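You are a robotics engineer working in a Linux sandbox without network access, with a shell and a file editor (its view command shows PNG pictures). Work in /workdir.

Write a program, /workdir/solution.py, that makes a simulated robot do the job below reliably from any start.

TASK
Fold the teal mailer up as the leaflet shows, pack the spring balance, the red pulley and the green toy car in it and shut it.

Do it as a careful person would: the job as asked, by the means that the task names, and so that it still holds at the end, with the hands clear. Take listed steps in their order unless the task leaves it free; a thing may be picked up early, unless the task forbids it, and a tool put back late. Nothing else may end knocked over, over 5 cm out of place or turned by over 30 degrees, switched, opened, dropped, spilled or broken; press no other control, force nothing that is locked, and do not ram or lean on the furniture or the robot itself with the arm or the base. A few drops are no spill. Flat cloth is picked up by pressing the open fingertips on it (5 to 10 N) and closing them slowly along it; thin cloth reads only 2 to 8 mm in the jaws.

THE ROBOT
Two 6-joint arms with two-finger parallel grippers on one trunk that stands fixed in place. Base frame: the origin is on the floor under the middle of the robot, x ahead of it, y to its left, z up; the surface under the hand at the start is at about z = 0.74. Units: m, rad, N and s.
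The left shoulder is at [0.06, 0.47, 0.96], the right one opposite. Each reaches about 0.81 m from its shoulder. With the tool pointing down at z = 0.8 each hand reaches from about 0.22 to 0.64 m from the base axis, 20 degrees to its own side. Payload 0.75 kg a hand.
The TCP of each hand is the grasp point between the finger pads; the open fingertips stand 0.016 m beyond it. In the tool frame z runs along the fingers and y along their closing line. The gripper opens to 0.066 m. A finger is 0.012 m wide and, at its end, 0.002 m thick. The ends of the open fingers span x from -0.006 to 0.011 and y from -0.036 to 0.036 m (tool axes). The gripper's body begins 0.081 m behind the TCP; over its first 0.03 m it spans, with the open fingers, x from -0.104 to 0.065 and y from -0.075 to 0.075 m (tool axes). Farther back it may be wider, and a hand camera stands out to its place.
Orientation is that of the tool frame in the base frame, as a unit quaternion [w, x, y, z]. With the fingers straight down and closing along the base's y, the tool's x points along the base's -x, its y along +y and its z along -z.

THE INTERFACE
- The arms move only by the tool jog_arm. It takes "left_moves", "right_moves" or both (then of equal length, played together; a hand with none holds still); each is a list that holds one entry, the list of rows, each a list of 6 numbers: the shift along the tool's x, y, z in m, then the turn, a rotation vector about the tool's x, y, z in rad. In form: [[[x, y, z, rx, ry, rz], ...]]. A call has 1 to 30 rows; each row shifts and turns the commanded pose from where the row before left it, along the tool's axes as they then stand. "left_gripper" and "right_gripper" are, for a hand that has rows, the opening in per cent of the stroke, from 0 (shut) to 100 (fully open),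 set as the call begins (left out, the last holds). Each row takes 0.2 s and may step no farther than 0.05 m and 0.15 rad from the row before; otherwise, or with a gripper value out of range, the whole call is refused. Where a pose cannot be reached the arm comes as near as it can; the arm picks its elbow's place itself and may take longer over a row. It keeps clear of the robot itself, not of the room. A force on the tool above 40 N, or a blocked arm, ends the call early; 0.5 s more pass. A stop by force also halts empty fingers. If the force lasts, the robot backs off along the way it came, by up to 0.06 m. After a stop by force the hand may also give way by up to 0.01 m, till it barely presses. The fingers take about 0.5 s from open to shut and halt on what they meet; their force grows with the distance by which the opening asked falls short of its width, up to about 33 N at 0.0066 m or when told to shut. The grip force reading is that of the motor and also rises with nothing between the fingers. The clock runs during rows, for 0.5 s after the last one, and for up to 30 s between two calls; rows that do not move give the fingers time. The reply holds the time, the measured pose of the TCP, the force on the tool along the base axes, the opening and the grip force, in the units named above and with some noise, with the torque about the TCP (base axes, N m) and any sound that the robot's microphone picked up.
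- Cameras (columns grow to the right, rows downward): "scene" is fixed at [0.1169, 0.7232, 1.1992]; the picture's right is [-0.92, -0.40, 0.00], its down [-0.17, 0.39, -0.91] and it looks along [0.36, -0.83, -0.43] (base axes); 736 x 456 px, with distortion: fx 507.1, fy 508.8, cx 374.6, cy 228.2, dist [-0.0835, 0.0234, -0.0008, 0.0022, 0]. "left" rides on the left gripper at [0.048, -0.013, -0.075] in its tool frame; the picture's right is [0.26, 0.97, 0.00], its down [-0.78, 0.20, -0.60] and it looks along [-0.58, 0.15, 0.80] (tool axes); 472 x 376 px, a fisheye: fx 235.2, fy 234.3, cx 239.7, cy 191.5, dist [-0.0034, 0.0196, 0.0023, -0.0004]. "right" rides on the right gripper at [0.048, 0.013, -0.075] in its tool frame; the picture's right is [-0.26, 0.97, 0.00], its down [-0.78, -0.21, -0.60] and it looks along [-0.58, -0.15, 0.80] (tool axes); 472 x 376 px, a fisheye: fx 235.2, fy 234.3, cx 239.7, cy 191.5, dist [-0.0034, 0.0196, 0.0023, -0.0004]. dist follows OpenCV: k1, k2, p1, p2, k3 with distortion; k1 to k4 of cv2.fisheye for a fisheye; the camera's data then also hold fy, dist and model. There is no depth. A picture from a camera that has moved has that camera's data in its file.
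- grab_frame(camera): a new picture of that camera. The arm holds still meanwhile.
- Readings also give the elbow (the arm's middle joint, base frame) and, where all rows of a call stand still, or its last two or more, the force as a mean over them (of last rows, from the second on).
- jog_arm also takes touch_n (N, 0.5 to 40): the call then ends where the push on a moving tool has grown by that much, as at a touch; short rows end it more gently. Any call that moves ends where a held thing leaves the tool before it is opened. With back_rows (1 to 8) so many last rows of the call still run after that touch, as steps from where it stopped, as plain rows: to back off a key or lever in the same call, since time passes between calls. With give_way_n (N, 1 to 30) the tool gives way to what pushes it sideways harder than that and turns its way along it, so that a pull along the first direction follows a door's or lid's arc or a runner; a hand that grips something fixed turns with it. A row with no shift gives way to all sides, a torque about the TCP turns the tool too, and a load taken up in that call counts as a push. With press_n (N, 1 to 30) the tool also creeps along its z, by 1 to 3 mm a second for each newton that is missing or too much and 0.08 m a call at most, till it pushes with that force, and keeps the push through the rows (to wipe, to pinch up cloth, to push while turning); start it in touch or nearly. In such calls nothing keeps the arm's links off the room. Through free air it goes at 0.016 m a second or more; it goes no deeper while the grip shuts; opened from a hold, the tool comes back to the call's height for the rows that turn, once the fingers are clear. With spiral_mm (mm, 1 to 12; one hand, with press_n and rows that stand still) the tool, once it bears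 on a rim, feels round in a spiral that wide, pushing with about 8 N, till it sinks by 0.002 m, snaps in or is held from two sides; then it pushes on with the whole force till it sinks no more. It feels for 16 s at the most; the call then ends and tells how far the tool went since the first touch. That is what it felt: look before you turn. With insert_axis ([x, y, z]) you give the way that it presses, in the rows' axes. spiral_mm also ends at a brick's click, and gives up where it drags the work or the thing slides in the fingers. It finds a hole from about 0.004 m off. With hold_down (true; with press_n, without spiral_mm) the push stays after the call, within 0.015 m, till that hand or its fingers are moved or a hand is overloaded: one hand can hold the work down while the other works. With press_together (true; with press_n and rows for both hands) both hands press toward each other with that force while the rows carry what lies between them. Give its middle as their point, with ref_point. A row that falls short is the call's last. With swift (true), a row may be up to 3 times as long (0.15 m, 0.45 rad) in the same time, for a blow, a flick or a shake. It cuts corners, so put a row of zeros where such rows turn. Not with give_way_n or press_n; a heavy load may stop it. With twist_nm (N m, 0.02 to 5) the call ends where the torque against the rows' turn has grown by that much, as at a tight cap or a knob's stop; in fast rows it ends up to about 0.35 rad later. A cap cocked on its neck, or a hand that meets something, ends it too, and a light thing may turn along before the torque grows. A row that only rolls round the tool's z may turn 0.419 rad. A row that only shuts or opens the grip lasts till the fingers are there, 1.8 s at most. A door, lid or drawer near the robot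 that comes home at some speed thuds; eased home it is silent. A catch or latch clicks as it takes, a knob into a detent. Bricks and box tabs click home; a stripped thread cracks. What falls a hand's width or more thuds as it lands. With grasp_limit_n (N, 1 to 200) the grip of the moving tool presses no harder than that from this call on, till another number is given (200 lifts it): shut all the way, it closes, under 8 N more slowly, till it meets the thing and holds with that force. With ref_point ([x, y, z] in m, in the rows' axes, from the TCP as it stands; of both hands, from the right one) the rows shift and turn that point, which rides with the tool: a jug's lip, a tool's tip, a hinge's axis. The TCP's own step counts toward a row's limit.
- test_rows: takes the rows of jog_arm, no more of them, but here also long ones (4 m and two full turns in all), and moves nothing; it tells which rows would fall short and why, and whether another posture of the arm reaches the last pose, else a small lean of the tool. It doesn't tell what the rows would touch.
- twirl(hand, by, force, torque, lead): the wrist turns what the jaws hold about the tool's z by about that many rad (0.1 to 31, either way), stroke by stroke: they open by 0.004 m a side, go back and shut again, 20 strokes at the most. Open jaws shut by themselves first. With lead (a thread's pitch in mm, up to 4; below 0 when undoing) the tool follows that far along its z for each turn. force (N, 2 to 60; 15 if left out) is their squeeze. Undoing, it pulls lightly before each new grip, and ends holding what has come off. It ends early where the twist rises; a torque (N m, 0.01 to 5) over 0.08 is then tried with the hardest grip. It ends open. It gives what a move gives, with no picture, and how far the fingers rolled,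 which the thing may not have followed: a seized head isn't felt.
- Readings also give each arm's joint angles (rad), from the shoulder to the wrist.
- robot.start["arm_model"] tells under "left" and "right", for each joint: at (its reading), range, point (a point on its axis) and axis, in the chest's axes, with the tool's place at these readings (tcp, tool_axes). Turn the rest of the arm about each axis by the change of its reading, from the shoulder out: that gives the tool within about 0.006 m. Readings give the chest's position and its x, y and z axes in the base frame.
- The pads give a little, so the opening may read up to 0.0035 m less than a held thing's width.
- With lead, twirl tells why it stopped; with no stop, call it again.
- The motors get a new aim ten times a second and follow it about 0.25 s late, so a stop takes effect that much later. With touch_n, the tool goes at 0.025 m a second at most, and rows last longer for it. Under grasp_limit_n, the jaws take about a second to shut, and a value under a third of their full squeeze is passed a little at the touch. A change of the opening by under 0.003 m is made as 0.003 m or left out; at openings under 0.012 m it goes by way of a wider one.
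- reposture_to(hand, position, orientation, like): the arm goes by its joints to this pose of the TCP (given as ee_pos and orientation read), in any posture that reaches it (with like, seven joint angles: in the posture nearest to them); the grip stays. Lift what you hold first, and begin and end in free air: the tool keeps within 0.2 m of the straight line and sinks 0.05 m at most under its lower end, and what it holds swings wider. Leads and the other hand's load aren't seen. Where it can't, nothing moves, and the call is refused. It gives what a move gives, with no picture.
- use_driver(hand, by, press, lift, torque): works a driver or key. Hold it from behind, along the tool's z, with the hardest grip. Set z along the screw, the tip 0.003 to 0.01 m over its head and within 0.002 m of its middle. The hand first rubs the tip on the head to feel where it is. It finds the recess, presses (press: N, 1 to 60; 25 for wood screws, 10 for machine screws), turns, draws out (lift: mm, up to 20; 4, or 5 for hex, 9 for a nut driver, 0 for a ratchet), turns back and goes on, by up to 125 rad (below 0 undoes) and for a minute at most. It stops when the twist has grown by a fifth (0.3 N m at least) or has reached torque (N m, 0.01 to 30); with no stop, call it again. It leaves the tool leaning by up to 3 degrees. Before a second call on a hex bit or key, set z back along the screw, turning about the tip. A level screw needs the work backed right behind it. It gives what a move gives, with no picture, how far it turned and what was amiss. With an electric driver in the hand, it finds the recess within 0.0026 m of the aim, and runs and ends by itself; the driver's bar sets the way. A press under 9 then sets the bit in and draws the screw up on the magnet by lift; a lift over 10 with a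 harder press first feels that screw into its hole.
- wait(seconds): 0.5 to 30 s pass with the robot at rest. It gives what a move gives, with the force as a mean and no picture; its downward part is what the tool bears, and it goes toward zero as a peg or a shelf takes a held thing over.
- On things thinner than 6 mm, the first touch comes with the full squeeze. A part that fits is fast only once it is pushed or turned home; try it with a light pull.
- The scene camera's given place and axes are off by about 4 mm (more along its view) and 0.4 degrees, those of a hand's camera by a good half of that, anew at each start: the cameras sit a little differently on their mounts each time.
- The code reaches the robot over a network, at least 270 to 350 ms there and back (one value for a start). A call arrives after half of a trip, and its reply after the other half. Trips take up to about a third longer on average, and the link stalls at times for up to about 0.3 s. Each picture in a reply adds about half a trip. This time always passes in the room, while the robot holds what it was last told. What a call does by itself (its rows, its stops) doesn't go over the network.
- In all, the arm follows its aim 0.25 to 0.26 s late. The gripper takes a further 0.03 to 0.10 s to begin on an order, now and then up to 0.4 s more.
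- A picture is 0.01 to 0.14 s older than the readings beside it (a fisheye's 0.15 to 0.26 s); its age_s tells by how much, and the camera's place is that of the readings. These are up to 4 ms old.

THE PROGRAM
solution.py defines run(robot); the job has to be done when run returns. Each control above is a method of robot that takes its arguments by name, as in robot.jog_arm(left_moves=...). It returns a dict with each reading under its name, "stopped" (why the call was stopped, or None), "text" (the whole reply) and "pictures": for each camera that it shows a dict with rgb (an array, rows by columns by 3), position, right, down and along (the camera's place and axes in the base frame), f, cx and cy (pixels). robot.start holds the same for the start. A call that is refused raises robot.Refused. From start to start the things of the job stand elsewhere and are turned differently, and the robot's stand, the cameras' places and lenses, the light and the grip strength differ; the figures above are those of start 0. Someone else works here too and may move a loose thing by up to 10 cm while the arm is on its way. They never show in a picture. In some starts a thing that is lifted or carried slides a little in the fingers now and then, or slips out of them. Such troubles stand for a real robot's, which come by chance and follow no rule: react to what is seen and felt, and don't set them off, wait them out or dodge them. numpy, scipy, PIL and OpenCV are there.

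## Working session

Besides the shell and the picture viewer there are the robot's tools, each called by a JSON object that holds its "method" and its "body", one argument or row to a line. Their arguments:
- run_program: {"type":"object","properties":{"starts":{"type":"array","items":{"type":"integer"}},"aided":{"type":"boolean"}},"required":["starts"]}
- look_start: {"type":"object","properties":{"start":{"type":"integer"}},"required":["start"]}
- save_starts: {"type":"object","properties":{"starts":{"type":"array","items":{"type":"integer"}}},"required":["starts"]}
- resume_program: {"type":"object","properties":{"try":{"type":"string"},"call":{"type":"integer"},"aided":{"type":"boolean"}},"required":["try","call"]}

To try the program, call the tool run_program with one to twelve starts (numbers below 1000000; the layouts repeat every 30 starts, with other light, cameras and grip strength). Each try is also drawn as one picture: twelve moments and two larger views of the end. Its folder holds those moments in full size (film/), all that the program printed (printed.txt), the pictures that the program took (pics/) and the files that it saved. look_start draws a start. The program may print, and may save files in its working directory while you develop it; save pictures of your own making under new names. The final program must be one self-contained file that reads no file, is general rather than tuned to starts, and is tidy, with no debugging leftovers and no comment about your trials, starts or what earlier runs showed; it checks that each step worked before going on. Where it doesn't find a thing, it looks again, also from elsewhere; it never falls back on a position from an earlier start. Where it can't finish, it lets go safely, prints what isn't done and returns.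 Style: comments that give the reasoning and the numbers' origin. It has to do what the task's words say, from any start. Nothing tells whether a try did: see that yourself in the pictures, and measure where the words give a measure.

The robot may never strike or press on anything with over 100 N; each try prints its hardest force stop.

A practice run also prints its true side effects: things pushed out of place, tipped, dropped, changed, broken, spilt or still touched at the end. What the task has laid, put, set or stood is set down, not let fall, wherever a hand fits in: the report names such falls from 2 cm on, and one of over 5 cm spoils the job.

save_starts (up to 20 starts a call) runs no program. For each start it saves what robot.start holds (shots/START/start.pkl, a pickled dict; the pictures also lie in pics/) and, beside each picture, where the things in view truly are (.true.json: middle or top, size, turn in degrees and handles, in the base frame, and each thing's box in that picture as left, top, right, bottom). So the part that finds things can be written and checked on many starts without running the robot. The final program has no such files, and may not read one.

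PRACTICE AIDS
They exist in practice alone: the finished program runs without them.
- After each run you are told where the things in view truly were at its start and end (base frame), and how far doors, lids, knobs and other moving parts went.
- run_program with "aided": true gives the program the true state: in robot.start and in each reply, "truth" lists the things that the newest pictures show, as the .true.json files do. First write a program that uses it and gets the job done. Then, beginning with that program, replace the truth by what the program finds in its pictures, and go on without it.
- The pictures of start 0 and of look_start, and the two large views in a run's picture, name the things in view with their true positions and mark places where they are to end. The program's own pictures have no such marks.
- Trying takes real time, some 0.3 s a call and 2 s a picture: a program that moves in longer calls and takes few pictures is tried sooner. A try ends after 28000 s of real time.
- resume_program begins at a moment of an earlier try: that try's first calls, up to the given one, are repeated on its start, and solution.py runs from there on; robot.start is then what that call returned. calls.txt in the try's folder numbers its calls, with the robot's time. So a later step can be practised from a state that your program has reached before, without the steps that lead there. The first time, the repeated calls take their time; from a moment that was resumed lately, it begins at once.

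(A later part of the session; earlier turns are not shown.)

```bash
cd /workdir && cat final/p2.py
```

```text
# ==================================================================================================
# Pictures
# ==================================================================================================

TEAL = .38      # tealness halfway between the card's and that of grey things under a colour cast


def blurred(image):
    return cv2.GaussianBlur(image.astype(np.float32), (0, 0), .6)


def sample(image, pixels):
    x, y = pixels[..., 0].astype(np.float32), pixels[..., 1].astype(np.float32)
    return cv2.remap(image, x, y, cv2.INTER_LINEAR, borderMode=cv2.BORDER_CONSTANT,
                     borderValue=float('nan'))


def peak(scores, offsets, shyness):
    """Place and height of each row's best score, finer than its half-pixel steps.

    Places far from the middle count for less by the share `shyness`.
    """
    best = np.argmax(scores * (1 - shyness * (offsets / offsets[-1]) ** 2), 1)
    best, row = np.clip(best, 1, len(offsets) - 2), np.arange(len(scores))
    a, b, c = scores[row, best - 1], scores[row, best], scores[row, best + 1]
    return offsets[best] + .25 * np.clip((a - c) / (a - 2 * b + c - 1e-9), -1, 1), b


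class Picture:
    """A picture with its lens (OpenCV's models). `given` is in the tool frame for a hand camera."""

    def __init__(self, rig, reply, camera):
        data = reply['pictures'][camera]
        self.camera, self.rgb = camera, data['rgb']
        self.fisheye, self.dist = data['model'] == 'fisheye', np.asarray(data['dist'], float)
        self.focal, self.centre = vec(data['f'], data['fy']), vec(data['cx'], data['cy'])
        u, _, v = np.linalg.svd(np.array([data['right'], data['down'], data['along']], float).T)
        self.given, self.q = pose(u @ v, data['position']), None
        if camera in rig.arms:
            self.given, self.q = inv(rig.arms[camera].read) @ self.given, rig.arms[camera].q
        # Tealness is taken relative to brightness, so that it stays the same in shadow.
        f = blurred(self.rgb)
        self.teal = ((f[..., 1] + f[..., 2]) / 2 - f[..., 0]) / (f.mean(2) + 15)

    def fisheye_factor(self, angle):
        return np.polyval([*self.dist[3::-1], 1], angle * angle)

    def distortion(self, a, b):
        k1, k2, p1, p2, k3 = self.dist
        r2 = np.minimum(a * a + b * b, 2.)
        return (1 + r2 * (k1 + r2 * (k2 + r2 * k3)), 2 * p1 * a * b + p2 * (r2 + 2 * a * a),
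                p1 * (r2 + 2 * b * b) + 2 * p2 * a * b)

    def project(self, C, points):
        """Pixels of points for a camera at pose C."""
        x, y, z = apply(inv(C), points).T
        if self.fisheye:
            r = np.hypot(x, y) + 1e-12
            angle = np.arctan2(r, z)
            flat = np.c_[x, y] * (angle * self.fisheye_factor(angle) / r)[:, None]
        else:
            a, b = x / np.maximum(z, 1e-3), y / np.maximum(z, 1e-3)
            radial, dx, dy = self.distortion(a, b)
            flat = np.c_[a * radial + dx, b * radial + dy]
        return flat * self.focal + self.centre

    def rays(self, C, pixels):
        x, y = ((pixels - self.centre) / self.focal).T
        if self.fisheye:
            angle = r = np.hypot(x, y) + 1e-12
            for _ in range(8):
                angle = r / self.fisheye_factor(angle)
            return np.c_[np.sin(angle) * x / r, np.sin(angle) * y / r, np.cos(angle)] @ C[:3, :3].T
        a, b = x, y
        for _ in range(8):
            radial, dx, dy = self.distortion(a, b)
            a, b = (x - dx) / radial, (y - dy) / radial
        return unit(np.c_[a, b, np.ones_like(a)]) @ C[:3, :3].T

    def shows(self, C, points):
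        pixels, size = self.project(C, points), vec(*self.teal.shape[::-1])
        return ((pixels > 3) & (pixels < size - 4)).all(1) & (apply(inv(C), points)[:, 2] > .02)

    def normals(self, C, points, along, outward):
        """Directions in the picture that are square to an edge and lead off the card."""
        pixels = self.project(C, points)
        tangent = self.project(C, points + along * 1e-3) - pixels
        normal = unit(tangent[:, ::-1] * (1, -1))
        off_card = self.project(C, points + outward * 1e-3) - pixels
        return normal * np.sign(dots(off_card, normal))[:, None]

    def from_above(self, C, image, z, corner, shape, cell):
        """An image of this camera laid on the plane z; rows run along x and columns along y."""
        x, y = corner[0] + cell * np.arange(shape[0]), corner[1] + cell * np.arange(shape[1])
        points = np.stack(np.meshgrid(x, y, [z], indexing='ij'), -1).reshape(-1, 3)
        pixels = self.project(C, points)
        pixels[apply(inv(C), points)[:, 2] < .01] = -9
        return sample(image, pixels.reshape(*shape, 2))


# ==================================================================================================
# Calibration on the flat blank
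# ==================================================================================================

@dataclass
class Sighting:
    """A camera's pose over the flat blank, measured from the blank's outline alone."""
    picture: Picture
    pose: np.ndarray
    weight: np.ndarray      # turns an error of that pose into standard deviations
    place: int = 0          # index into Rig.places


def match_blank(picture, C):
    """Rough pose of the flat blank anywhere on the table, by matching its shape, or None."""
    corner, cell = vec(-.1, -.6), .005
    teal = picture.from_above(C, picture.teal, TABLE, corner, (220, 280), cell)
    votes = np.where(np.isnan(teal), 0, np.where(teal > TEAL, 1, -.3)).astype(np.float32)
    best, found = .15, None         # the least share of the blank that must show
    for yaw in range(-180, 180, 5):
        shape = np.zeros((125, 125), np.uint8)
        for panel in PANELS.values():
            cells = panel.outline @ Rz(yaw)[:2, :2].T / 1e3 / cell + 62
            cv2.fillPoly(shape, [np.round(cells[:, ::-1] * 16).astype(np.int32)], 1, shift=4)
        kernel = (2. * shape - cv2.dilate(shape, np.ones((7, 7)))) / shape.sum()
        score = cv2.filter2D(votes, -1, kernel.astype(np.float32), borderType=cv2.BORDER_CONSTANT)
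        if score.max() > best:
            best, at = score.max(), np.unravel_index(score.argmax(), score.shape)
            found = pose(Rz(yaw), (*corner + cell * vec(*at), TABLE))
    return found


def blank_edges(picture, C, reach):
    """Points on the flat blank's outline, their pixels and normals, how far along these the teal
    is seen to end (within `reach` pixels), and where that edge is clear."""
    points, outward = BORDER.points[BORDER.cut] * (1, 1, 2), BORDER.outward[BORDER.cut]
    pixels = picture.project(C, points)
    normals = picture.normals(C, points, np.cross(outward, (0, 0, 1)), outward)
    _, beyond = first_hit(frames({}), C[:3, 3], picture.rays(C, pixels + normals * 5))
    keep = picture.shows(C, points) & (beyond < 0)
    points, pixels, normals = points[keep], pixels[keep], normals[keep]
    if len(points) < 20:
        return None
    offsets = np.arange(-reach - 3, reach + 3.01, .5)
    teal = sample(picture.teal, pixels[:, None] + normals[:, None] * offsets[None, :, None])
    found, strength = peak(np.nan_to_num(teal[:, :-6] - teal[:, 6:]), offsets[3:-3], .3)
    # An edge with something darker outside it belongs to the robot, which hides the card there.
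    across = pixels[:, None] + normals[:, None] * (found[:, None] + (-3, 3))[..., None]
    within, without = sample(picture.rgb.astype(np.float32).mean(2), across).T
    return points, pixels, normals, found, (strength > .12) & (without > .9 * within)


def sight_blank(picture, C, reaches):
    """Fits the camera's pose C over the blank to its outline. None if too little of it fits."""
    def slopes(points, pixels, normals, x):
        return dots(picture.project(C @ from_six(x), points) - pixels, normals)

    for reach in (*reaches, None):
        edges = blank_edges(picture, C, reach or 3)
        if edges is None or edges[-1].sum() < 20:
            return None
        points, pixels, normals, found = (part[edges[-1]] for part in edges[:-1])
        if reach:
            fit = least_squares(lambda x: slopes(points, pixels, normals, x) - found, np.zeros(6),
                                loss='cauchy', f_scale=reach / 5, x_scale=[1, 1, 1, .2, .2, .2])
            C = C @ from_six(fit.x)
    # Offsets spread evenly within a pixel, as by chance, would have a median of 0.5.
    near = abs(found) < 1
    if near.sum() < max(70, .3 * len(edges[0])) or np.median(abs(found[near])) > .48:
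        return None
    J = np.array([slopes(points, pixels, normals, d)[near] for d in np.eye(6) * 1e-5]).T / 1e-5
    # Neighbouring points err alike, so each is trusted to 2 pixels only.
    spread = np.linalg.inv(J.T @ J / 2 ** 2 + np.eye(6)) + np.diag([.003] * 3 + [.0005] * 3) ** 2
    return Sighting(picture, C, np.linalg.cholesky(np.linalg.inv(spread)).T)


# Likely size of each arm's joint offsets and camera mount, then of the scene camera's error, from
# the robot's description: fingertips 2 to 6 degrees off, cameras 2 to 4 mm and 0.2 to 0.4 degrees.
UNCERTAINTY = np.r_[np.tile([.02, .02, .025, .04, .04, .03, .004, .004, .004, .002, .002, .002], 2),
                    .005, .005, .005, .004, .004, .008]
MISFIT = 3.     # standard deviations beyond which a sighting cannot be brought in line


def calibrate(rig):
    """Fits arms, cameras and the blank's places to all sightings; returns each one's misfit."""
    def residuals(x):
        places = [ON_TABLE @ planar(*p) for p in x[30:].reshape(-1, 3)]
        out = [x[:30] / UNCERTAINTY]
        for sighting in rig.sightings:
            picture = sighting.picture
            if picture.camera == 'scene':
                C = picture.given @ from_six(x[24:30])
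            else:
                y = x[:12] if picture.camera == 'left' else x[12:24]
                C = forward(picture.camera, picture.q + y[:6]) @ picture.given @ from_six(y[6:])
            out.append(sighting.weight @ to_six(inv(places[sighting.place] @ sighting.pose) @ C))
        return np.concatenate(out)

    x = np.concatenate([np.r_[arm.offsets, to_six(arm.mount)] for arm in rig.arms.values()]
                       + [to_six(rig.scene_mount)] + [to_planar(place) for place in rig.places])
    fit = least_squares(residuals, x, loss='soft_l1', f_scale=2., x_scale=.01, max_nfev=25)
    for arm, y in zip(rig.arms.values(), (fit.x[:12], fit.x[12:24])):
        arm.offsets, arm.mount = y[:6], from_six(y[6:])
        arm.goal = arm.true()
    rig.scene_mount = from_six(fit.x[24:30])
    rig.places = [ON_TABLE @ planar(*p) for p in fit.x[30:].reshape(-1, 3)]
    rig.mailer = rig.places[-1]
    return np.sqrt((fit.fun[30:].reshape(-1, 6) ** 2).mean(1))


def add_sighting(rig, picture):
    """Adds a picture of the flat blank to the calibration; False if the blank is not seen in it."""
    C, sighting = rig.camera_pose(picture), None
    if rig.places:
        sighting = sight_blank(picture, inv(rig.mailer) @ C, (12, 8, 5, 3, 3))
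    if sighting is None:
        rough = match_blank(picture, C)
        if rough is not None:
            sighting = sight_blank(picture, inv(rough) @ C, (20, 12, 6, 3, 3))
    if sighting is None:
        return False
    seen = ON_TABLE @ planar(*to_planar(C @ inv(sighting.pose)))
    rig.places = rig.places or [seen]
    expected, sighting.place = rig.places[-1], len(rig.places) - 1
    rig.sightings.append(sighting)
    misfit = calibrate(rig)
    distance, angle = apart(seen, expected)
    if misfit.max() > MISFIT and (distance > .012 or angle > .07):      # it has been moved
        rig.places.append(seen)
        sighting.place += 1
        misfit = calibrate(rig)
    while misfit.max() > MISFIT and len(rig.sightings) > 1:
        del rig.sightings[misfit.argmax()]
        misfit = calibrate(rig)
    return True


# ==================================================================================================
# Following the mailer as it is folded
# ==================================================================================================

class View:
    """A picture from a calibrated camera, to hold the model of the folded card against."""

    def __init__(self, picture, C):
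        self.picture, self.pose = picture, C
        teal, bright = picture.teal, blurred(picture.rgb).mean(2)
        # The robot is black. What lies behind it speaks neither for nor against the model.
        dark = (bright < .42 * np.percentile(bright[teal < .2], 70)) & (abs(teal) < .25)
        self.dark = dark.astype(np.float32)
        self.votes = np.where(teal > TEAL, 1, np.where(dark, 0, -1))[::2, ::2]

    def cover(self, M, points):
        """Square millimetres of teal, less those of other things, under the card's silhouette."""
        C = inv(M) @ self.pose
        pixels = np.round(self.picture.project(C, points) * 8).astype(np.int32)
        mask = np.zeros(self.votes.shape, np.uint8)
        for i in range(len(NAMES)):
            cv2.fillPoly(mask, [pixels[BORDER.panel[::3] == i]], 1, shift=4)
        cell = 2e3 * max(np.linalg.norm(C[:3, 3]), .2) / self.picture.focal[0]
        return self.votes[mask > 0].sum() * cell ** 2

    def edges(self, C, F, reach):
        """Looks for the model's edges within `reach` pixels of where they should be.

        Teal either ends against the background (a step) or is crossed by the brown core of a cut
        edge (a band). Returns panel, point, normal, offset, strength and what the robot hides.
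        """
        picture, eye = self.picture, C[:3, 3]
        points, outward, up = BORDER.folded(F)
        ray = unit(points - eye)
        up = up * -np.sign(dots(up, ray))[:, None]
        along = np.cross(outward, up)
        sideways = unit(np.cross(along, ray))
        sideways *= np.sign(dots(sideways, outward))[:, None]
        # Teal ends at the near face of a cut edge, and at the rounded outside of a crease.
        rim = points + np.where(BORDER.cut[:, None], up, sideways) * CARD / 2e3
        pixels, normals = picture.project(C, rim), picture.normals(C, rim, along, sideways)
        width = dots(picture.project(C, points - up * CARD / 2e3) - pixels, normals) * BORDER.cut
        _, owner = first_hit(F, eye, picture.rays(C, pixels - normals * 2.5))
        past = pixels + normals * (np.maximum(width, 0) + 3)[:, None]
        depth, beyond = first_hit(F, eye, picture.rays(C, past))
        band = (beyond >= 0) & (width > 1.1) & (depth > np.linalg.norm(points - eye, axis=1) - .004)
        keep = picture.shows(C, points) & (owner == BORDER.panel) & (band | (beyond < 0))
        if not keep.any():
            return None
        points = np.where(band[:, None], points, rim)[keep]
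        normals, width = normals[keep], (band * width)[keep, None]
        pixels = pixels[keep] + normals * width / 2
        offsets, half = np.arange(-reach, reach + .1, .5), width / 2 + 1.5

        def profile(image, shift):
            return sample(image, pixels[:, None] + normals[:, None] * (offsets + shift)[..., None])

        inner, middle, outer = (profile(picture.teal, k * half) for k in (-1, 0, 1))
        hidden = profile(self.dark, half + 1) > .5
        scores = np.where(width > 0, np.minimum(inner, outer) - middle,
                          np.where(outer < TEAL, 1, .3) * (inner - outer))
        found, strength = peak(np.nan_to_num(scores) * ~hidden, offsets, .4)
        return BORDER.panel[keep], points, normals, found, strength, hidden[:, len(offsets) // 2]


def support(views, M, angles):
    """For each point of the model's edges in sight: how clearly an edge is seen there, 0 to 1."""
    F, parts = frames(angles), [np.zeros(1)]
    for view in views:
        edges = view.edges(inv(M) @ view.pose, F, 2)
        if edges:
            *_, strength, hidden = edges
            parts.append(np.clip(strength[~hidden] / .2, 0, 1))
    return np.concatenate(parts)


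def cover(views, M, angles):
    points = BORDER.folded(frames(angles))[0][::3]
    return sum(view.cover(M, points) for view in views)


def merit(views, M, angles):
    """An edge point stands for a strip of card 3 mm long and 10 mm wide."""
    return cover(views, M, angles) / 30 + (support(views, M, angles) - .4).sum()


def slide(views, M, angles, step):
    """Shifts and turns the mailer in ever finer steps till its silhouette covers the most teal."""
    best = cover(views, M, angles)
    while step > .002:
        trials = [M @ planar(*d) for d in np.r_[np.eye(3), -np.eye(3)] * (step, step, step / .12)]
        scores = [cover(views, trial, angles) for trial in trials]
        if max(scores) > best:
            best, M = max(scores), trials[np.argmax(scores)]
        else:
            step /= 2
    return M


def search_widely(views, M, angles):
    """Finds the mailer again after it has been moved by up to some 12 cm."""
    shifts = np.arange(-.12, .121, .04)
    trials = [M @ planar(*d) for d in itertools.product(shifts, shifts, (-.4, 0, .4))]
    return slide(views, max(trials, key=lambda trial: cover(views, trial, angles)), angles, .024)


def edge_equations(view, C, F, reach):
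    """The edges' offsets, and their slopes by the mailer's place, its creases and the camera."""
    edges = view.edges(C, F, reach)
    if edges is None:
        return np.zeros(0), np.zeros((0, 3 + len(NAMES))), np.zeros((0, 6))
    panel, points, normals, found = (part[edges[4] > .08] for part in edges[:4])
    pixels = view.picture.project(C, points)
    shift = np.stack([dots(view.picture.project(C, points + d) - pixels, normals) / 1e-4
                      for d in np.eye(3) * 1e-4], 1)

    def turn(axis, pivot):
        return dots(shift, np.cross(axis, points - pivot))

    creases = [MOVED_BY[panel, i] * turn(F[name][:3, :3] @ vec(*crease.axis, 0),
                                         on_card(F[name], *crease.pivot) / 1e3)
               for i, (name, crease) in enumerate(PANELS.items())]
    camera = np.column_stack([turn(axis, C[:3, 3]) for axis in C[:3, :3].T] + [shift @ C[:3, :3]])
    return found, np.column_stack([shift[:, :2], turn((0, 0, 1), 0), *creases]), -camera


def refine(views, M, angles, doubt, reaches):
    """Gauss-Newton fit of place and creases to the edges. `doubt` is each crease's, in degrees.

    Each camera gets the play that the calibration leaves, about 0.1 degree and 0.6 mm.
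    """
    n = 3 + len(NAMES)
    sigma = np.r_[.01, .01, .06, np.radians([doubt[name] for name in NAMES]),
                  np.tile([.002] * 3 + [.0006] * 3, len(views))]
    x = np.zeros(len(sigma))

    def state():
        return M @ planar(*x[:3]), {name: angles[name] + np.degrees(change)
                                    for name, change in zip(NAMES, x[3:])}

    for reach in reaches:
        place, creases = state()
        blocks, offsets = [], []
        for i, view in enumerate(views):
            own = slice(n + 6 * i, n + 6 * i + 6)
            C = inv(place) @ view.pose @ from_six(x[own])
            found, by_card, by_camera = edge_equations(view, C, frames(creases), reach)
            blocks.append(np.zeros((len(found), len(x))))
            blocks[-1][:, :n], blocks[-1][:, own] = by_card, by_camera
            offsets.append(found)
        J, r, change = np.vstack(blocks), np.concatenate(offsets), np.zeros(len(x))
        for scale in (1, .5, .3, .3):       # edges that disagree count for less and less
            weight = 1 / (1 + ((r - J @ change) / (scale * reach)) ** 2) ** 2 / 1.5 ** 2
            change = np.linalg.solve((J.T * weight) @ J + np.diag(sigma ** -2),
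                                     (J.T * weight) @ r - x / sigma ** 2)
        x += change
    return state()


def fit_mailer(views, M, before, expected, known):
    """The mailer's pose and crease angles. A step may have done all, part or none of its work."""
    def partly(angles, names, share):
        return {**angles, **{n: before[n] + share * (expected[n] - before[n]) for n in names}}

    def doubt(loose):
        return {name: .5 if name in known else 20 if name in loose else 3 for name in NAMES}

    angles = {**before, **expected}
    bent = [name for name in expected if abs(expected[name] - before[name]) > 12]
    guesses = [angles, partly(angles, bent, 0)] if bent else [angles]
    M, angles = max(((slide(views, M, guess, .008), guess) for guess in guesses),
                    key=lambda fit: cover(views, *fit))
    if bent:
        M, _ = refine(views, M, angles, doubt(bent), (7, 4))
        strips = [name for name in bent if name.endswith(STRIPS)]       # these bend together
        for names in filter(None, [[name] for name in bent if name not in strips] + [strips]):
            span = max(abs(expected[name] - before[name]) for name in names)
            shares = np.arange(0, 1 + 25 / span, 7 / span)
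            angles = max((partly(angles, names, share) for share in shares),
                         key=lambda trial: merit(views, M, trial))
    M, angles = refine(views, M, angles, doubt(expected), (7, 4, 3, 2, 2))
    return M, {**angles, **known}


# ==================================================================================================
# Seeing the board and the goods
# ==================================================================================================

BOARD_SIZE, BOARD_TOP = vec(220, 160), .022
BOARD_PLANE = pose(p=(.42, -.15, TABLE + BOARD_TOP))       # its origin is the middle of the search


@dataclass
class Good:
    """One of the things to pack. Lengths in mm, angles in degrees."""
    name: str
    body: tuple         # length, width and height of its coloured part
    length: float       # with hooks or wheel
    colour: object      # test on log(red / green) and log(green / blue)
    grip: float         # where it is gripped, back from the body's middle
    lean: float         # of the hand along it: adds reach, and keeps the cameras off the side walls
    berth: tuple        # u and v of its place in the box, and the hand's tilt away from the lid


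# Car and pulley share the back row, the long balance lies in front of them. All lie along v, and
# the 10 mm behind the front wall stay free for the tuck. The pulley's wheel is wider than its
# block and turns, so the block is gripped at its other end.
CAR = Good('green toy car', (76, 30, 20), 76, lambda a, b: (a < -.22) & (b > .2),
           0, 6, (22, -27, 20))
PULLEY = Good('red pulley', (42, 20, 17), 58, lambda a, b: a - 2 * np.maximum(b, 0) > .33,
              17, 18, (26, 40, 20))
BALANCE = Good('spring balance', (93, 20, 17), 119, lambda a, b: (b > .55) & (a > 0) & (a < .42),
               0, 18, (-11, 0, 0))
GOODS = (CAR, PULLEY, BALANCE)


def wood(a, b):
    return (a > .1) & (a < .42) & (b > .17)


def colour_ratios(picture):
    """log(red / green) and log(green / blue), less the cast that the grey table shows."""
    f = blurred(picture.rgb) + 6
    a, b = np.log(f[..., 0] / f[..., 1]), np.log(f[..., 1] / f[..., 2])
    grey = (f.mean(2) > 70) & (f.max(2) < 250) & (np.hypot(a, b) < .22)
    if grey.sum() > 500:
        return a - np.median(a[grey]), b - np.median(b[grey])
    return a, b


def patches(picture, C, colour, plane, reach, cell, bridge):
    """Rectangles round the patches of one colour on a plane, within `reach` of its origin.

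    Gaps up to `bridge` (windows, print) are closed. Yields pose (x lengthwise) and size in mm.
    """
    count, mask = int(2 * reach / cell), colour(*colour_ratios(picture)).astype(np.float32)
    mask = picture.from_above(inv(plane) @ C, mask, 0, (-reach, -reach), (count, count), cell) > .5
    disc = cv2.getStructuringElement(cv2.MORPH_ELLIPSE, (int(bridge / cell) | 1,) * 2)
    mask = cv2.morphologyEx(mask.astype(np.uint8), cv2.MORPH_CLOSE, disc)
    for contour in cv2.findContours(mask, cv2.RETR_EXTERNAL, cv2.CHAIN_APPROX_SIMPLE)[0]:
        if len(contour) > 3:
            outline = ((cell * contour[:, 0, ::-1] - reach) * 1e3).astype(np.float32)
            corners = cv2.boxPoints(cv2.minAreaRect(outline)).astype(float)
            short, long = sorted(np.diff(corners[:3], axis=0), key=np.linalg.norm)
            yield (planar(*corners.mean(0) / 1e3, np.arctan2(long[1], long[0])),
                   np.linalg.norm([long, short], axis=1))


def find_board(picture, C):
    """Pose of the largest wooden patch and how far its size is off the board's (mm), or None."""
    found = patches(picture, C, wood, BOARD_PLANE, .35, .002, .004)
    place, size = max(found, key=lambda patch: patch[1].prod(), default=(None, np.zeros(2)))
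    if size.prod() > BOARD_SIZE.prod() / 3:
        return BOARD_PLANE @ place, abs(size - BOARD_SIZE).max()
    return None


def find_good(picture, C, good, plane, reach, share=.5):
    """Pose of the good's foot on a plane, or None if less than `share` of its length shows.

    The pulley's x points toward its wheel.
    """
    length, width, height = vec(*good.body) / 1e3
    halfway = plane @ pose(p=(0, 0, height / 2))
    found = [(np.linalg.norm(size - good.body[:2]), plane @ place)
             for place, size in patches(picture, C, good.colour, halfway, reach, .001, .022)
             if size[0] > good.body[0] * share]
    misfit, place = min(found, key=lambda patch: patch[0], default=(np.inf, None))
    if misfit > 45:
        return None
    # Perspective shifts the patch; a block of the body's size, seen from here, shows by how much.
    eye = apply(inv(place), C[:3, 3])
    corners = vec(*itertools.product((-.5, .5), (-.5, .5), (0, 1))) * (length, width, height)
    shadow = eye + (corners - eye) * ((height / 2 - eye[2]) / (corners[:, 2] - eye[2]))[:, None]
    place = place @ planar(*-(shadow.min(0) + shadow.max(0))[:2] / 2, 0)
    if good is PULLEY:      # the grey axle shows in the red at the wheel's end
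        red = picture.from_above(inv(place) @ C, colour_ratios(picture)[0], height,
                                 (-.015, -.004), (31, 9), .001)
        if np.nanmean(red[:13]) < np.nanmean(red[-13:]):
            place = place @ pose(Rz(180))
    return place
```

```bash
cd /workdir && cat final/p1.py
```

```text
"""Folds the teal mailer, packs the toy car, the pulley and the spring balance, and shuts the lid.

The order is the leaflet's: front and back wall up, ears in, right wall rolled, left wall rolled,
tuck and wings in. The goods go in before the lid is shut.

* The arms' readings are some millimetres and degrees off. So both hands first look at the flat
  blank, whose outline is known, and joint offsets and camera mounts are fitted to those views.
* Then one hand holds the card down while the other bends one crease at a time. A crease keeps
  only about 0.55 of its bend, or 0.64 when held for 30 s, less 5 degrees. That sets how far past
  its goal each one is bent.
* After each step a model of the folded card is fitted to new pictures. The step counts when its
  crease is seen at the right angle (a side wall must also be heard to click), else it is repeated.

Poses are 4 x 4 matrices in metres. Places on the mailer are given in millimetres and degrees, in
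its own frame: origin under the middle of its floor, u toward the lid, v to the left, z up.
"""
import itertools
import math
from dataclasses import dataclass

import cv2
import numpy as np
from scipy.optimize import least_squares
from scipy.spatial import cKDTree
from scipy.spatial.transform import Rotation


class Setback(Exception):
    """A motion went wrong. The hands draw back, look, and try again."""


class Stuck(Exception):
    """Trying again has not helped."""


# ==================================================================================================
# Geometry
# ==================================================================================================

def vec(*numbers):
    return np.array(numbers, float)


def unit(v):
    v = np.asarray(v, float)
    return v / (np.linalg.norm(v, axis=-1, keepdims=True) + 1e-12)


def dots(a, b):
    return (a * b).sum(1)


def cos_sin(degrees):
    return vec(np.cos(np.radians(degrees)), np.sin(np.radians(degrees)))


def steps(start, end, step):
    """Even steps of at most `step`, without the start."""
    return np.linspace(start, end, int(abs(start - end) / step) + 2)[1:]


def rotation(v):
    """Matrix of a rotation vector (Rodrigues), written out because the planner needs many."""
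    x, y, z = v
    t = math.sqrt(x * x + y * y + z * z)
    if t < 1e-12:
        return np.eye(3)
    x, y, z = x / t, y / t, z / t
    s, c = math.sin(t), math.cos(t)
    k = 1 - c
    return np.array([[c + x * x * k, x * y * k - z * s, x * z * k + y * s],
                     [x * y * k + z * s, c + y * y * k, y * z * k - x * s],
                     [x * z * k - y * s, y * z * k + x * s, c + z * z * k]])


def rotation_vector(R):
    return Rotation.from_matrix(R).as_rotvec()


def Rx(degrees):
    return rotation((np.radians(degrees), 0, 0))


def Ry(degrees):
    return rotation((0, np.radians(degrees), 0))


def Rz(degrees):
    return rotation((0, 0, np.radians(degrees)))


def pose(R=np.eye(3), p=(0, 0, 0)):
    T = np.eye(4)
    T[:3, :3], T[:3, 3] = R, p
    return T


def inv(T):
    return pose(T[:3, :3].T, -T[:3, :3].T @ T[:3, 3])


def apply(T, points):
    return np.asarray(points) @ T[:3, :3].T + T[:3, 3]


def from_six(x):
    """Pose of a rotation vector followed by a shift."""
    return pose(rotation(x[:3]), x[3:6])


def to_six(T):
    return np.r_[rotation_vector(T[:3, :3]), T[:3, 3]]


def planar(x, y, yaw):
    return pose(rotation((0, 0, yaw)), (x, y, 0))


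def to_planar(T):
    return vec(T[0, 3], T[1, 3], np.arctan2(T[1, 0], T[0, 0]))


def between(a, b, t):
    turn = rotation_vector(a[:3, :3].T @ b[:3, :3])
    return pose(a[:3, :3] @ rotation(turn * t), a[:3, 3] * (1 - t) + b[:3, 3] * t)


def apart(a, b):
    """Distance (m) and angle (rad) between two poses."""
    turn = rotation_vector(a[:3, :3].T @ b[:3, :3])
    return np.linalg.norm(a[:3, 3] - b[:3, 3]), np.linalg.norm(turn)


def moved(T, u=0, v=0, z=0):
    """The pose shifted by millimetres along the axes that it is given in."""
    return pose(p=vec(u, v, z) / 1e3) @ T


def backed(T, mm):
    """The tool's pose drawn back along the fingers."""
    return T @ pose(p=(0, 0, -mm / 1e3))


def tool_axes(along, x_hint):
    z = unit(along)
    x = unit(np.asarray(x_hint, float) - z * np.dot(x_hint, z))
    return np.array([x, np.cross(z, x), z]).T


def aim(azimuth, rise, x_hint=(0, 0, -1)):
    """Axes of a tool whose wrist lies toward `azimuth` from its tips, `rise` above the level."""
    return tool_axes(-(Rz(azimuth) @ Ry(-rise))[:, 0], x_hint)


def inside(polygon, points):
    a = np.asarray(polygon, float)
    b = np.roll(a, -1, 0)
    x, y = points[:, 0, None], points[:, 1, None]
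    crossing = (b[:, 0] - a[:, 0]) * (y - a[:, 1]) / (b[:, 1] - a[:, 1] + 1e-12) + a[:, 0]
    return (((a[:, 1] > y) != (b[:, 1] > y)) & (x < crossing)).sum(1) % 2 == 1


# ==================================================================================================
# The arms
# ==================================================================================================

SIDES = ('left', 'right')
OTHER = {'left': 'right', 'right': 'left'}
LEFTWARD = {'left': 1., 'right': -1.}
TABLE = .74
ON_TABLE = pose(p=(0, 0, TABLE))
OPEN = 66                           # the jaws' stroke, mm
TIP = .016                          # the fingertips stand this far beyond the TCP
MIDDLE = vec(.0025, 0, TIP)         # between the fingertips, which span x from -0.006 to 0.011

# Links and joint ranges of the robot's arm model. The upper arm is 0.3 m with a 0.06 m crank.
UPPER_ARM, CRANK, FOREARM, WRIST_TO_TCP = np.hypot(.3, .06), np.arctan2(.06, .3), .3, .1998
JOINT_LOW = vec(-3.054, -1.815, .035, -3.054, -1.833, -3.054)
JOINT_HIGH = vec(3.054, 1.222, 3.107, 3.054, 2.199, 3.054)
FLANGE = np.array([[0., 0, 1], [0, 1, 0], [-1, 0, 0]])
STIFFNESS = vec(60, 290, 250, 30, 90, 20)       # N m/rad: joint deflection against tool force


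def shoulder(side):
    return vec(.06, .47 * LEFTWARD[side], .96)


def links(side, q):
    """Tool pose, elbow and wrist at the joint angles q. The two arms mirror each other."""
    s = -LEFTWARD[side]
    R = rotation((0, 0, s * q[0]))
    elbow = shoulder(side) + R @ rotation((0, q[1] + CRANK, 0)) @ vec(0, 0, UPPER_ARM)
    R = R @ rotation((0, q[1] + q[2] - np.pi / 2, 0))
    wrist = elbow + R[:, 0] * FOREARM
    R = R @ rotation((s * q[3], 0, 0)) @ rotation((0, q[4], 0)) @ rotation((s * q[5], 0, 0))
    R = R @ FLANGE
    return pose(R, wrist + R[:, 2] * WRIST_TO_TCP), elbow, wrist


def forward(side, q):
    return links(side, q)[0]


def joints(side, T, flipped=False):
    """Joint angles of a tool pose with the elbow up, or None beyond the arm's length."""
    s = -LEFTWARD[side]
    wrist = T[:3, 3] - T[:3, 2] * WRIST_TO_TCP - shoulder(side)
    d = np.linalg.norm(wrist)
    spread = (UPPER_ARM ** 2 + d * d - FOREARM ** 2) / (2 * UPPER_ARM * d)
    if abs(spread) > 1:
        return None
    q0 = np.arctan2(wrist[1], wrist[0])
    q1 = np.pi / 2 - np.arcsin(wrist[2] / d) - np.arccos(spread) - CRANK
    inner = np.arccos((UPPER_ARM ** 2 + FOREARM ** 2 - d * d) / (2 * UPPER_ARM * FOREARM))
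    q2 = np.pi - inner + CRANK
    R = (rotation((0, 0, q0)) @ rotation((0, q1 + q2 - np.pi / 2, 0))).T @ T[:3, :3] @ FLANGE.T
    f = -1 if flipped else 1
    q3, q5 = np.arctan2(f * R[1, 0], -f * R[2, 0]), np.arctan2(f * R[0, 1], f * R[0, 2])
    return vec(s * q0, q1, q2, s * q3, f * np.arccos(np.clip(R[0, 0], -1, 1)), s * q5)


def jacobian(side, q, point):
    """How a point of the tool moves with each joint, one row a joint."""
    p = apply(forward(side, q), point)
    return np.array([apply(forward(side, q + d), point) - p for d in np.eye(6) * 1e-5]) / 1e-5


def sag_and_band(side, q):
    """How far each joint sags from its command, and the half width of its friction band (rad).

    Both grow at shoulder and elbow with the lever of the weight that they bear. The factors are
    fitted to the difference between commanded and read angles in free air.
    """
    T, elbow, wrist = links(side, q)
    base, gripper = shoulder(side), wrist + T[:3, 2] * .1
    outward = vec(np.cos(q[0]), -LEFTWARD[side] * np.sin(q[0]), 0)
    upper = (.6 * (elbow - base) + (wrist - base) + 1.5 * (gripper - base)) @ outward
    fore = ((wrist - elbow) + 1.5 * (gripper - elbow)) @ outward
    return (vec(0, .0154 * upper, .013 * fore, 0, 0, 0),
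            vec(.0017, .0117 * upper, .014 * fore, .003, .004, .003))


class Arm:
    """Readings and calibration of one arm, and the commands that bring it where it should be."""

    def __init__(self, side, start):
        self.side = side
        self.offsets = np.zeros(6)      # true joint angles less the read ones
        self.mount = np.eye(4)          # correction of the hand camera's given pose
        self.heading = np.zeros(6)      # the way each joint last turned: friction holds it back
        self.trim = np.zeros((3, 6))    # learnt rest of the friction, indexed by the heading
        self.push = np.zeros(3)         # force that the command leans on the work with, base axes
        self.point = vec(0, 0, TIP)     # the point of the tool that works
        self.opening = OPEN             # as last asked, mm
        self.table = 1.                 # height at which a fingertip last felt the table, mm
        self.update(start)
        self.halted()

    def update(self, reply):
        side = self.side
        w, *xyz = reply[side + '_orientation']
        self.read = pose(Rotation.from_quat([*xyz, w]).as_matrix(), reply[side + '_ee_pos'])
        # Seven angles are read; the third belongs to no joint. The pose is read more finely.
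        self.posture = list(reply[side + '_joint angles'])
        self.q = joints(side, self.read, self.posture[5] < 0)
        if self.q is None:
            self.q = np.delete(self.posture, 2)
        self.gap = reply[side + '_finger_gap'] * 1e3
        self.force = vec(*reply[side + '_force'])

    def true(self):
        return forward(self.side, self.q + self.offsets)

    def halted(self):
        """After a stop the robot holds the place it is at, so its command is known only roughly."""
        self.command = forward(self.side, self.q - sag_and_band(self.side, self.q)[0])
        self.command_known = False
        self.goal = self.true()
        self.heading = np.zeros(6)

    def plan(self, goals, push=None):
        """Commands for these true poses, while the push changes evenly to a new one."""
        before = self.push
        self.push = before if push is None else vec(*push)
        last, heading, commands = self.q, self.heading, []
        for i, goal in enumerate(goals, 1):
            q = joints(self.side, goal)
            if q is None:
                raise Setback('out of reach')
            q = q - self.offsets
            turning = abs(q - last) > .001
            heading = np.where(turning, np.sign(q - last), heading)
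            last = np.where(turning, q, last)
            give = jacobian(self.side, q, self.point) / STIFFNESS[:, None]
            more = give @ (self.push - before)
            # A joint that stands still meets its friction on the side where its load grows.
            heading = np.where(~turning & (abs(more) > .002), np.sign(more), heading)
            sag, band = sag_and_band(self.side, q)
            friction = heading * band - self.trim[heading.astype(int), range(6)]
            lean = give @ before + more * i / len(goals)
            commands.append(forward(self.side, q + lean - sag + friction))
        self.heading = heading
        return commands

    def learn(self, q_before):
        """Trims the friction model by half of the error left after a move through free air."""
        if not self.command_known:
            return
        sag, band = sag_and_band(self.side, self.q)
        error = self.q - joints(self.side, self.command) - sag + self.heading * band
        if abs(error[0]) > .012 or np.linalg.norm(self.force) > 11:     # something is in the way
            return
        for j, way in enumerate(self.heading.astype(int)):
            rest = error[j] - self.trim[way, j]
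            # A joint that has not moved shows only that its friction is at least so large.
            if way and ((self.q[j] - q_before[j]) * way > .001 or rest * way < 0):
                self.trim[way, j] += .5 * np.clip(rest, -.006, .006)
        self.trim[0] = (self.trim[1] + self.trim[-1]) / 2


class Rig:
    """The robot, and all that is known of the things on the table."""

    def __init__(self, robot):
        self.robot = robot
        self.arms = {side: Arm(side, robot.start) for side in SIDES}
        self.scene_mount = np.eye(4)    # correction of the scene camera's given pose
        self.sightings = []             # views of the flat blank
        self.places = []                # where the flat blank has lain, in turn
        # Its pose now. Until it has been seen, this is only a frame for the hands to move in.
        self.mailer = ON_TABLE @ planar(BENCH_X, 0, 0)
        self.bench = None               # the pose at which it is worked on
        self.angles = dict.fromkeys(PANELS, 0.)
        # Creases whose angle is beyond doubt: not yet touched, or locked by the tabs.
        self.known = {f'{side} {strip}': 0. for side in SIDES for strip in STRIPS}
        self.locked = []                # the sides whose wall has clicked home
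        self.board = None               # pose of the top of the board that the goods lie on
        self.hold = None                # which hand holds the mailer down, and how
        self.load = None                # what the right hand carries
        self.clicks = 0                 # heard since a side wall last began to be rolled

    def busy(self, side):
        return bool(self.hold and self.hold.side == side or self.load and side == 'right')

    def call(self, name, **arguments):
        try:
            reply = getattr(self.robot, name)(**arguments)
        except self.robot.Refused as refusal:
            raise Setback(f'refused: {refusal}') from refusal
        lines = reply['text'].split('\n')
        self.clicks += sum(line.count('click') for line in lines if line.startswith('heard'))
        if name != 'grab_frame':
            for arm in self.arms.values():
                arm.update(reply)
        return reply

    def send(self, commands, **options):
        """Plays commanded poses. False if the robot broke off because its jaws came empty."""
        paths = {side: [self.arms[side].command] for side in commands}
        for targets in zip(*commands.values()):
            legs = [(path, path[-1], T) for path, T in zip(paths.values(), targets)]
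            # A row may be 0.05 m and 0.15 rad long, and a call may have 30 rows.
            count = int(max(max(vec(*apart(a, b)) / (.045, .14)) for _, a, b in legs)) + 1
            for path, a, b in legs:
                path += [between(a, b, (k + 1) / count) for k in range(count)]
        for first in range(0, min(map(len, paths.values())) - 1, 30):
            parts = {side: path[first:first + 31] for side, path in paths.items()}
            moves = {side + '_moves': [[np.roll(to_six(inv(a) @ b), 3).tolist()
                                        for a, b in zip(part, part[1:])]]
                     for side, part in parts.items()}
            reply = self.call('jog_arm', **moves, **options)
            for side, part in parts.items():
                self.arms[side].command = part[-1]
            stop = reply['stopped']
            if stop or 'approached as far' in reply['text']:
                for side in SIDES if stop else parts:       # a stop resets both arms' commands
                    self.arms[side].halted()
                if stop and 'left the tool' in stop:
                    return False
                raise Setback(stop or 'out of reach')
        return True

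    def move(self, goals, push=None, step=.03, turn=.12, rows=1, still=0, free=False, **options):
        """Moves the hands together through their lists of true poses, in the base frame.

        Each leg takes at least `rows` rows, none longer than `step` (m) and `turn` (rad), and
        `still` rows at rest follow. `free` says that nothing is touched on the way.
        """
        paths = {side: [self.arms[side].goal] for side in goals}
        for targets in zip(*goals.values()):
            legs = [(path, path[-1], T) for path, T in zip(paths.values(), targets)]
            longest = max(max(vec(*apart(a, b)) / (step, turn)) for _, a, b in legs)
            count = max(rows, int(longest - 1e-6) + 1)
            for path, a, b in legs:
                path += [between(a, b, (k + 1) / count) for k in range(count)]
        commands, q_before = {}, {}
        for side, path in paths.items():
            arm = self.arms[side]
            planned = arm.plan(path[1:], push and push[side])
            commands[side], q_before[side] = planned + planned[-1:] * still, arm.q
            arm.goal = path[-1]
        finished = self.send(commands, **options)
        if finished and free:
            for side in goals:
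                self.arms[side].learn(q_before[side])
        return finished

    def settle(self, *sides):
        """Takes out the last millimetres of error before a hand touches anything."""
        arms = [self.arms[side] for side in sides]
        for _ in range(2):
            late = {arm.side: [arm.goal] for arm in arms if apart(arm.true(), arm.goal)[0] > .001}
            if late:
                self.move(late, free=True)
        if any(apart(arm.true(), arm.goal)[0] > .009 for arm in arms):
            raise Setback('something is in the way')

    def anchor(self, side, command):
        """Rows are relative to the command, so an absolute move makes that known exactly."""
        arm = self.arms[side]
        x, y, z, w = Rotation.from_matrix(command[:3, :3]).as_quat().tolist()
        self.call('reposture_to', hand=side, position=command[:3, 3].tolist(),
                  orientation=[w, x, y, z], like=arm.posture)
        arm.command, arm.command_known = command, True

    def look(self, camera):
        return Picture(self, self.call('grab_frame', camera=camera), camera)

    def camera_pose(self, picture):
        """Where the camera truly was, by the present calibration."""
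        if picture.camera == 'scene':
            return picture.given @ self.scene_mount
        arm = self.arms[picture.camera]
        return forward(arm.side, picture.q + arm.offsets) @ picture.given @ arm.mount


# ==================================================================================================
# The mailer
# ==================================================================================================

CARD = 3.                               # thickness, mm
STRIPS = ('outer', 'top', 'inner')      # a side wall rolls over: up, across and down again


@dataclass
class Panel:
    """A flat part of the blank, in mm. A positive angle at its crease lifts it off the table."""
    parent: str
    pivot: tuple
    axis: tuple
    outline: np.ndarray


def cut_pattern():
    """The blank as it lies flat, measured in pictures of it. Parents come before children."""
    notch = [(-113, 0) + 10 * cos_sin(a) for a in range(-90, 91, 45)]
    tuck = np.array([(217.7, 72.5), (254, 72), (263, 69), (269.5, 62.5), (272, 53)])
    ear = np.array([(58, 85), (58, 130), (61, 134), (94.5, 134), (108.5, 110), (110.5, 85)])
    middle = {
        'floor': ('', 0, [(-54, -88.2), (54, -88.2), (54, 88.2), (-54, 88.2)]),
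        'front': ('floor', -54, [(-54, -85), (-113, -85), *notch, (-113, 85), (-54, 85)]),
        'back': ('floor', 54, [(54, -85), (113, -85), (113, 85), (54, 85)]),
        'lid': ('back', 113, [(113, -76.7), (217.7, -76.7), (217.7, 76.7), (113, 76.7)]),
        'tuck': ('lid', 217.7, [*tuck * (1, -1), *tuck[::-1]])}
    paired = {
        'front ear': ('front', 85, ear * (-1, 1)),
        'back ear': ('back', 85, ear),
        'outer': ('floor', 88.2, [(-55, 88.2), (-55, 147.3), (55, 147.3), (55, 88.2)]),
        'top': ('outer', 147.3, [(-51.5, 147.3), (-51.5, 154.1), (51.5, 154.1), (51.5, 147.3)]),
        'inner': ('top', 154.1, [(-51.5, 154.1), (-48.5, 212), (48.5, 212), (51.5, 154.1)]),
        'wing': ('lid', 76.7, [(115, 76.7), (118, 90), (128, 104), (160, 127), (194, 127),
                               (211, 76.7)])}
    panels = {name: Panel(parent, (u, 0), (0, -np.sign(u)), np.array(outline, float))
              for name, (parent, u, outline) in middle.items()}
    for side, s in LEFTWARD.items():
        for name, (parent, v, outline) in paired.items():
            parent = f'{side} {parent}' if parent in paired else parent
            panels[f'{side} {name}'] = Panel(parent, (0, v * s), (s, 0), np.array(outline) * (1, s))
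    return panels


PANELS = cut_pattern()
NAMES = list(PANELS)
WALL = {1: 'back', -1: 'front'}         # by the sign of u


def frames(angles):
    """For each panel, the pose that carries it from the flat blank to its folded place."""
    F = {'floor': np.eye(4)}
    for name in NAMES[1:]:
        panel = PANELS[name]
        R = rotation(np.radians(angles.get(name, 0.)) * vec(*panel.axis, 0))
        pivot = vec(*panel.pivot, CARD / 2) / 1e3
        F[name] = F[panel.parent] @ pose(R, pivot - R @ pivot)
    return F


def on_card(F, u, v, z=CARD / 2):
    """Where a point of the flat blank is, in mm, once its panel has the pose F."""
    return apply(F, vec(u, v, z) / 1e3) * 1e3


def lineage(name):
    """The creases that move this panel."""
    return [] if name == 'floor' else lineage(PANELS[name].parent) + [name]


MOVED_BY = np.array([[crease in lineage(name) for crease in NAMES] for name in NAMES])


class Border:
    """Points 3 mm apart round every panel, halfway through the card."""

    def __init__(self):
        rows = []
        for i, panel in enumerate(PANELS.values()):
            others = [p.outline for p in PANELS.values() if p is not panel]
            for a, b in zip(panel.outline, np.roll(panel.outline, -1, 0)):
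                count = max(1, int(np.linalg.norm(b - a) / 3))
                points = a + (b - a) * ((np.arange(count) + .5) / count)[:, None]
                out = unit((b[1] - a[1], a[0] - b[0]))
                if inside(panel.outline, ((a + b) / 2 + out * .2)[None])[0]:
                    out = -out
                # Where no other panel adjoins, the card is cut and shows its brown core.
                cut = ~np.any([inside(other, points + out * .3) for other in others], 0)
                rows += [(i, *p / 1e3, CARD / 2e3, *out, 0, c) for p, c in zip(points, cut)]
        rows = np.array(rows)
        self.panel, self.cut = rows[:, 0].astype(int), rows[:, 7] > 0
        self.points, self.outward = rows[:, 1:4], rows[:, 4:7]

    def folded(self, F):
        """The points, their outward directions and their panels' normals."""
        T = np.array([F[name] for name in NAMES])[self.panel]
        R = T[:, :3, :3]
        return (np.einsum('nij,nj->ni', R, self.points) + T[:, :3, 3],
                np.einsum('nij,nj->ni', R, self.outward), R[:, :, 2])


BORDER = Border()


def first_hit(F, origin, rays):
    """Distance to the first panel on each ray, and that panel's number (-1 for none)."""
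    nearest, which = np.full(len(rays), np.inf), np.full(len(rays), -1)
    for i, (name, panel) in enumerate(PANELS.items()):
        to_flat = inv(F[name])
        o, d = apply(to_flat, origin), rays @ to_flat[:3, :3].T
        t = (CARD / 2e3 - o[2]) / (d[:, 2] + 1e-12)
        hit = (t > 0) & (t < nearest) & inside(panel.outline, (o + d * t[:, None])[:, :2] * 1e3)
        nearest[hit], which[hit] = t[hit], i
    return nearest, which
```

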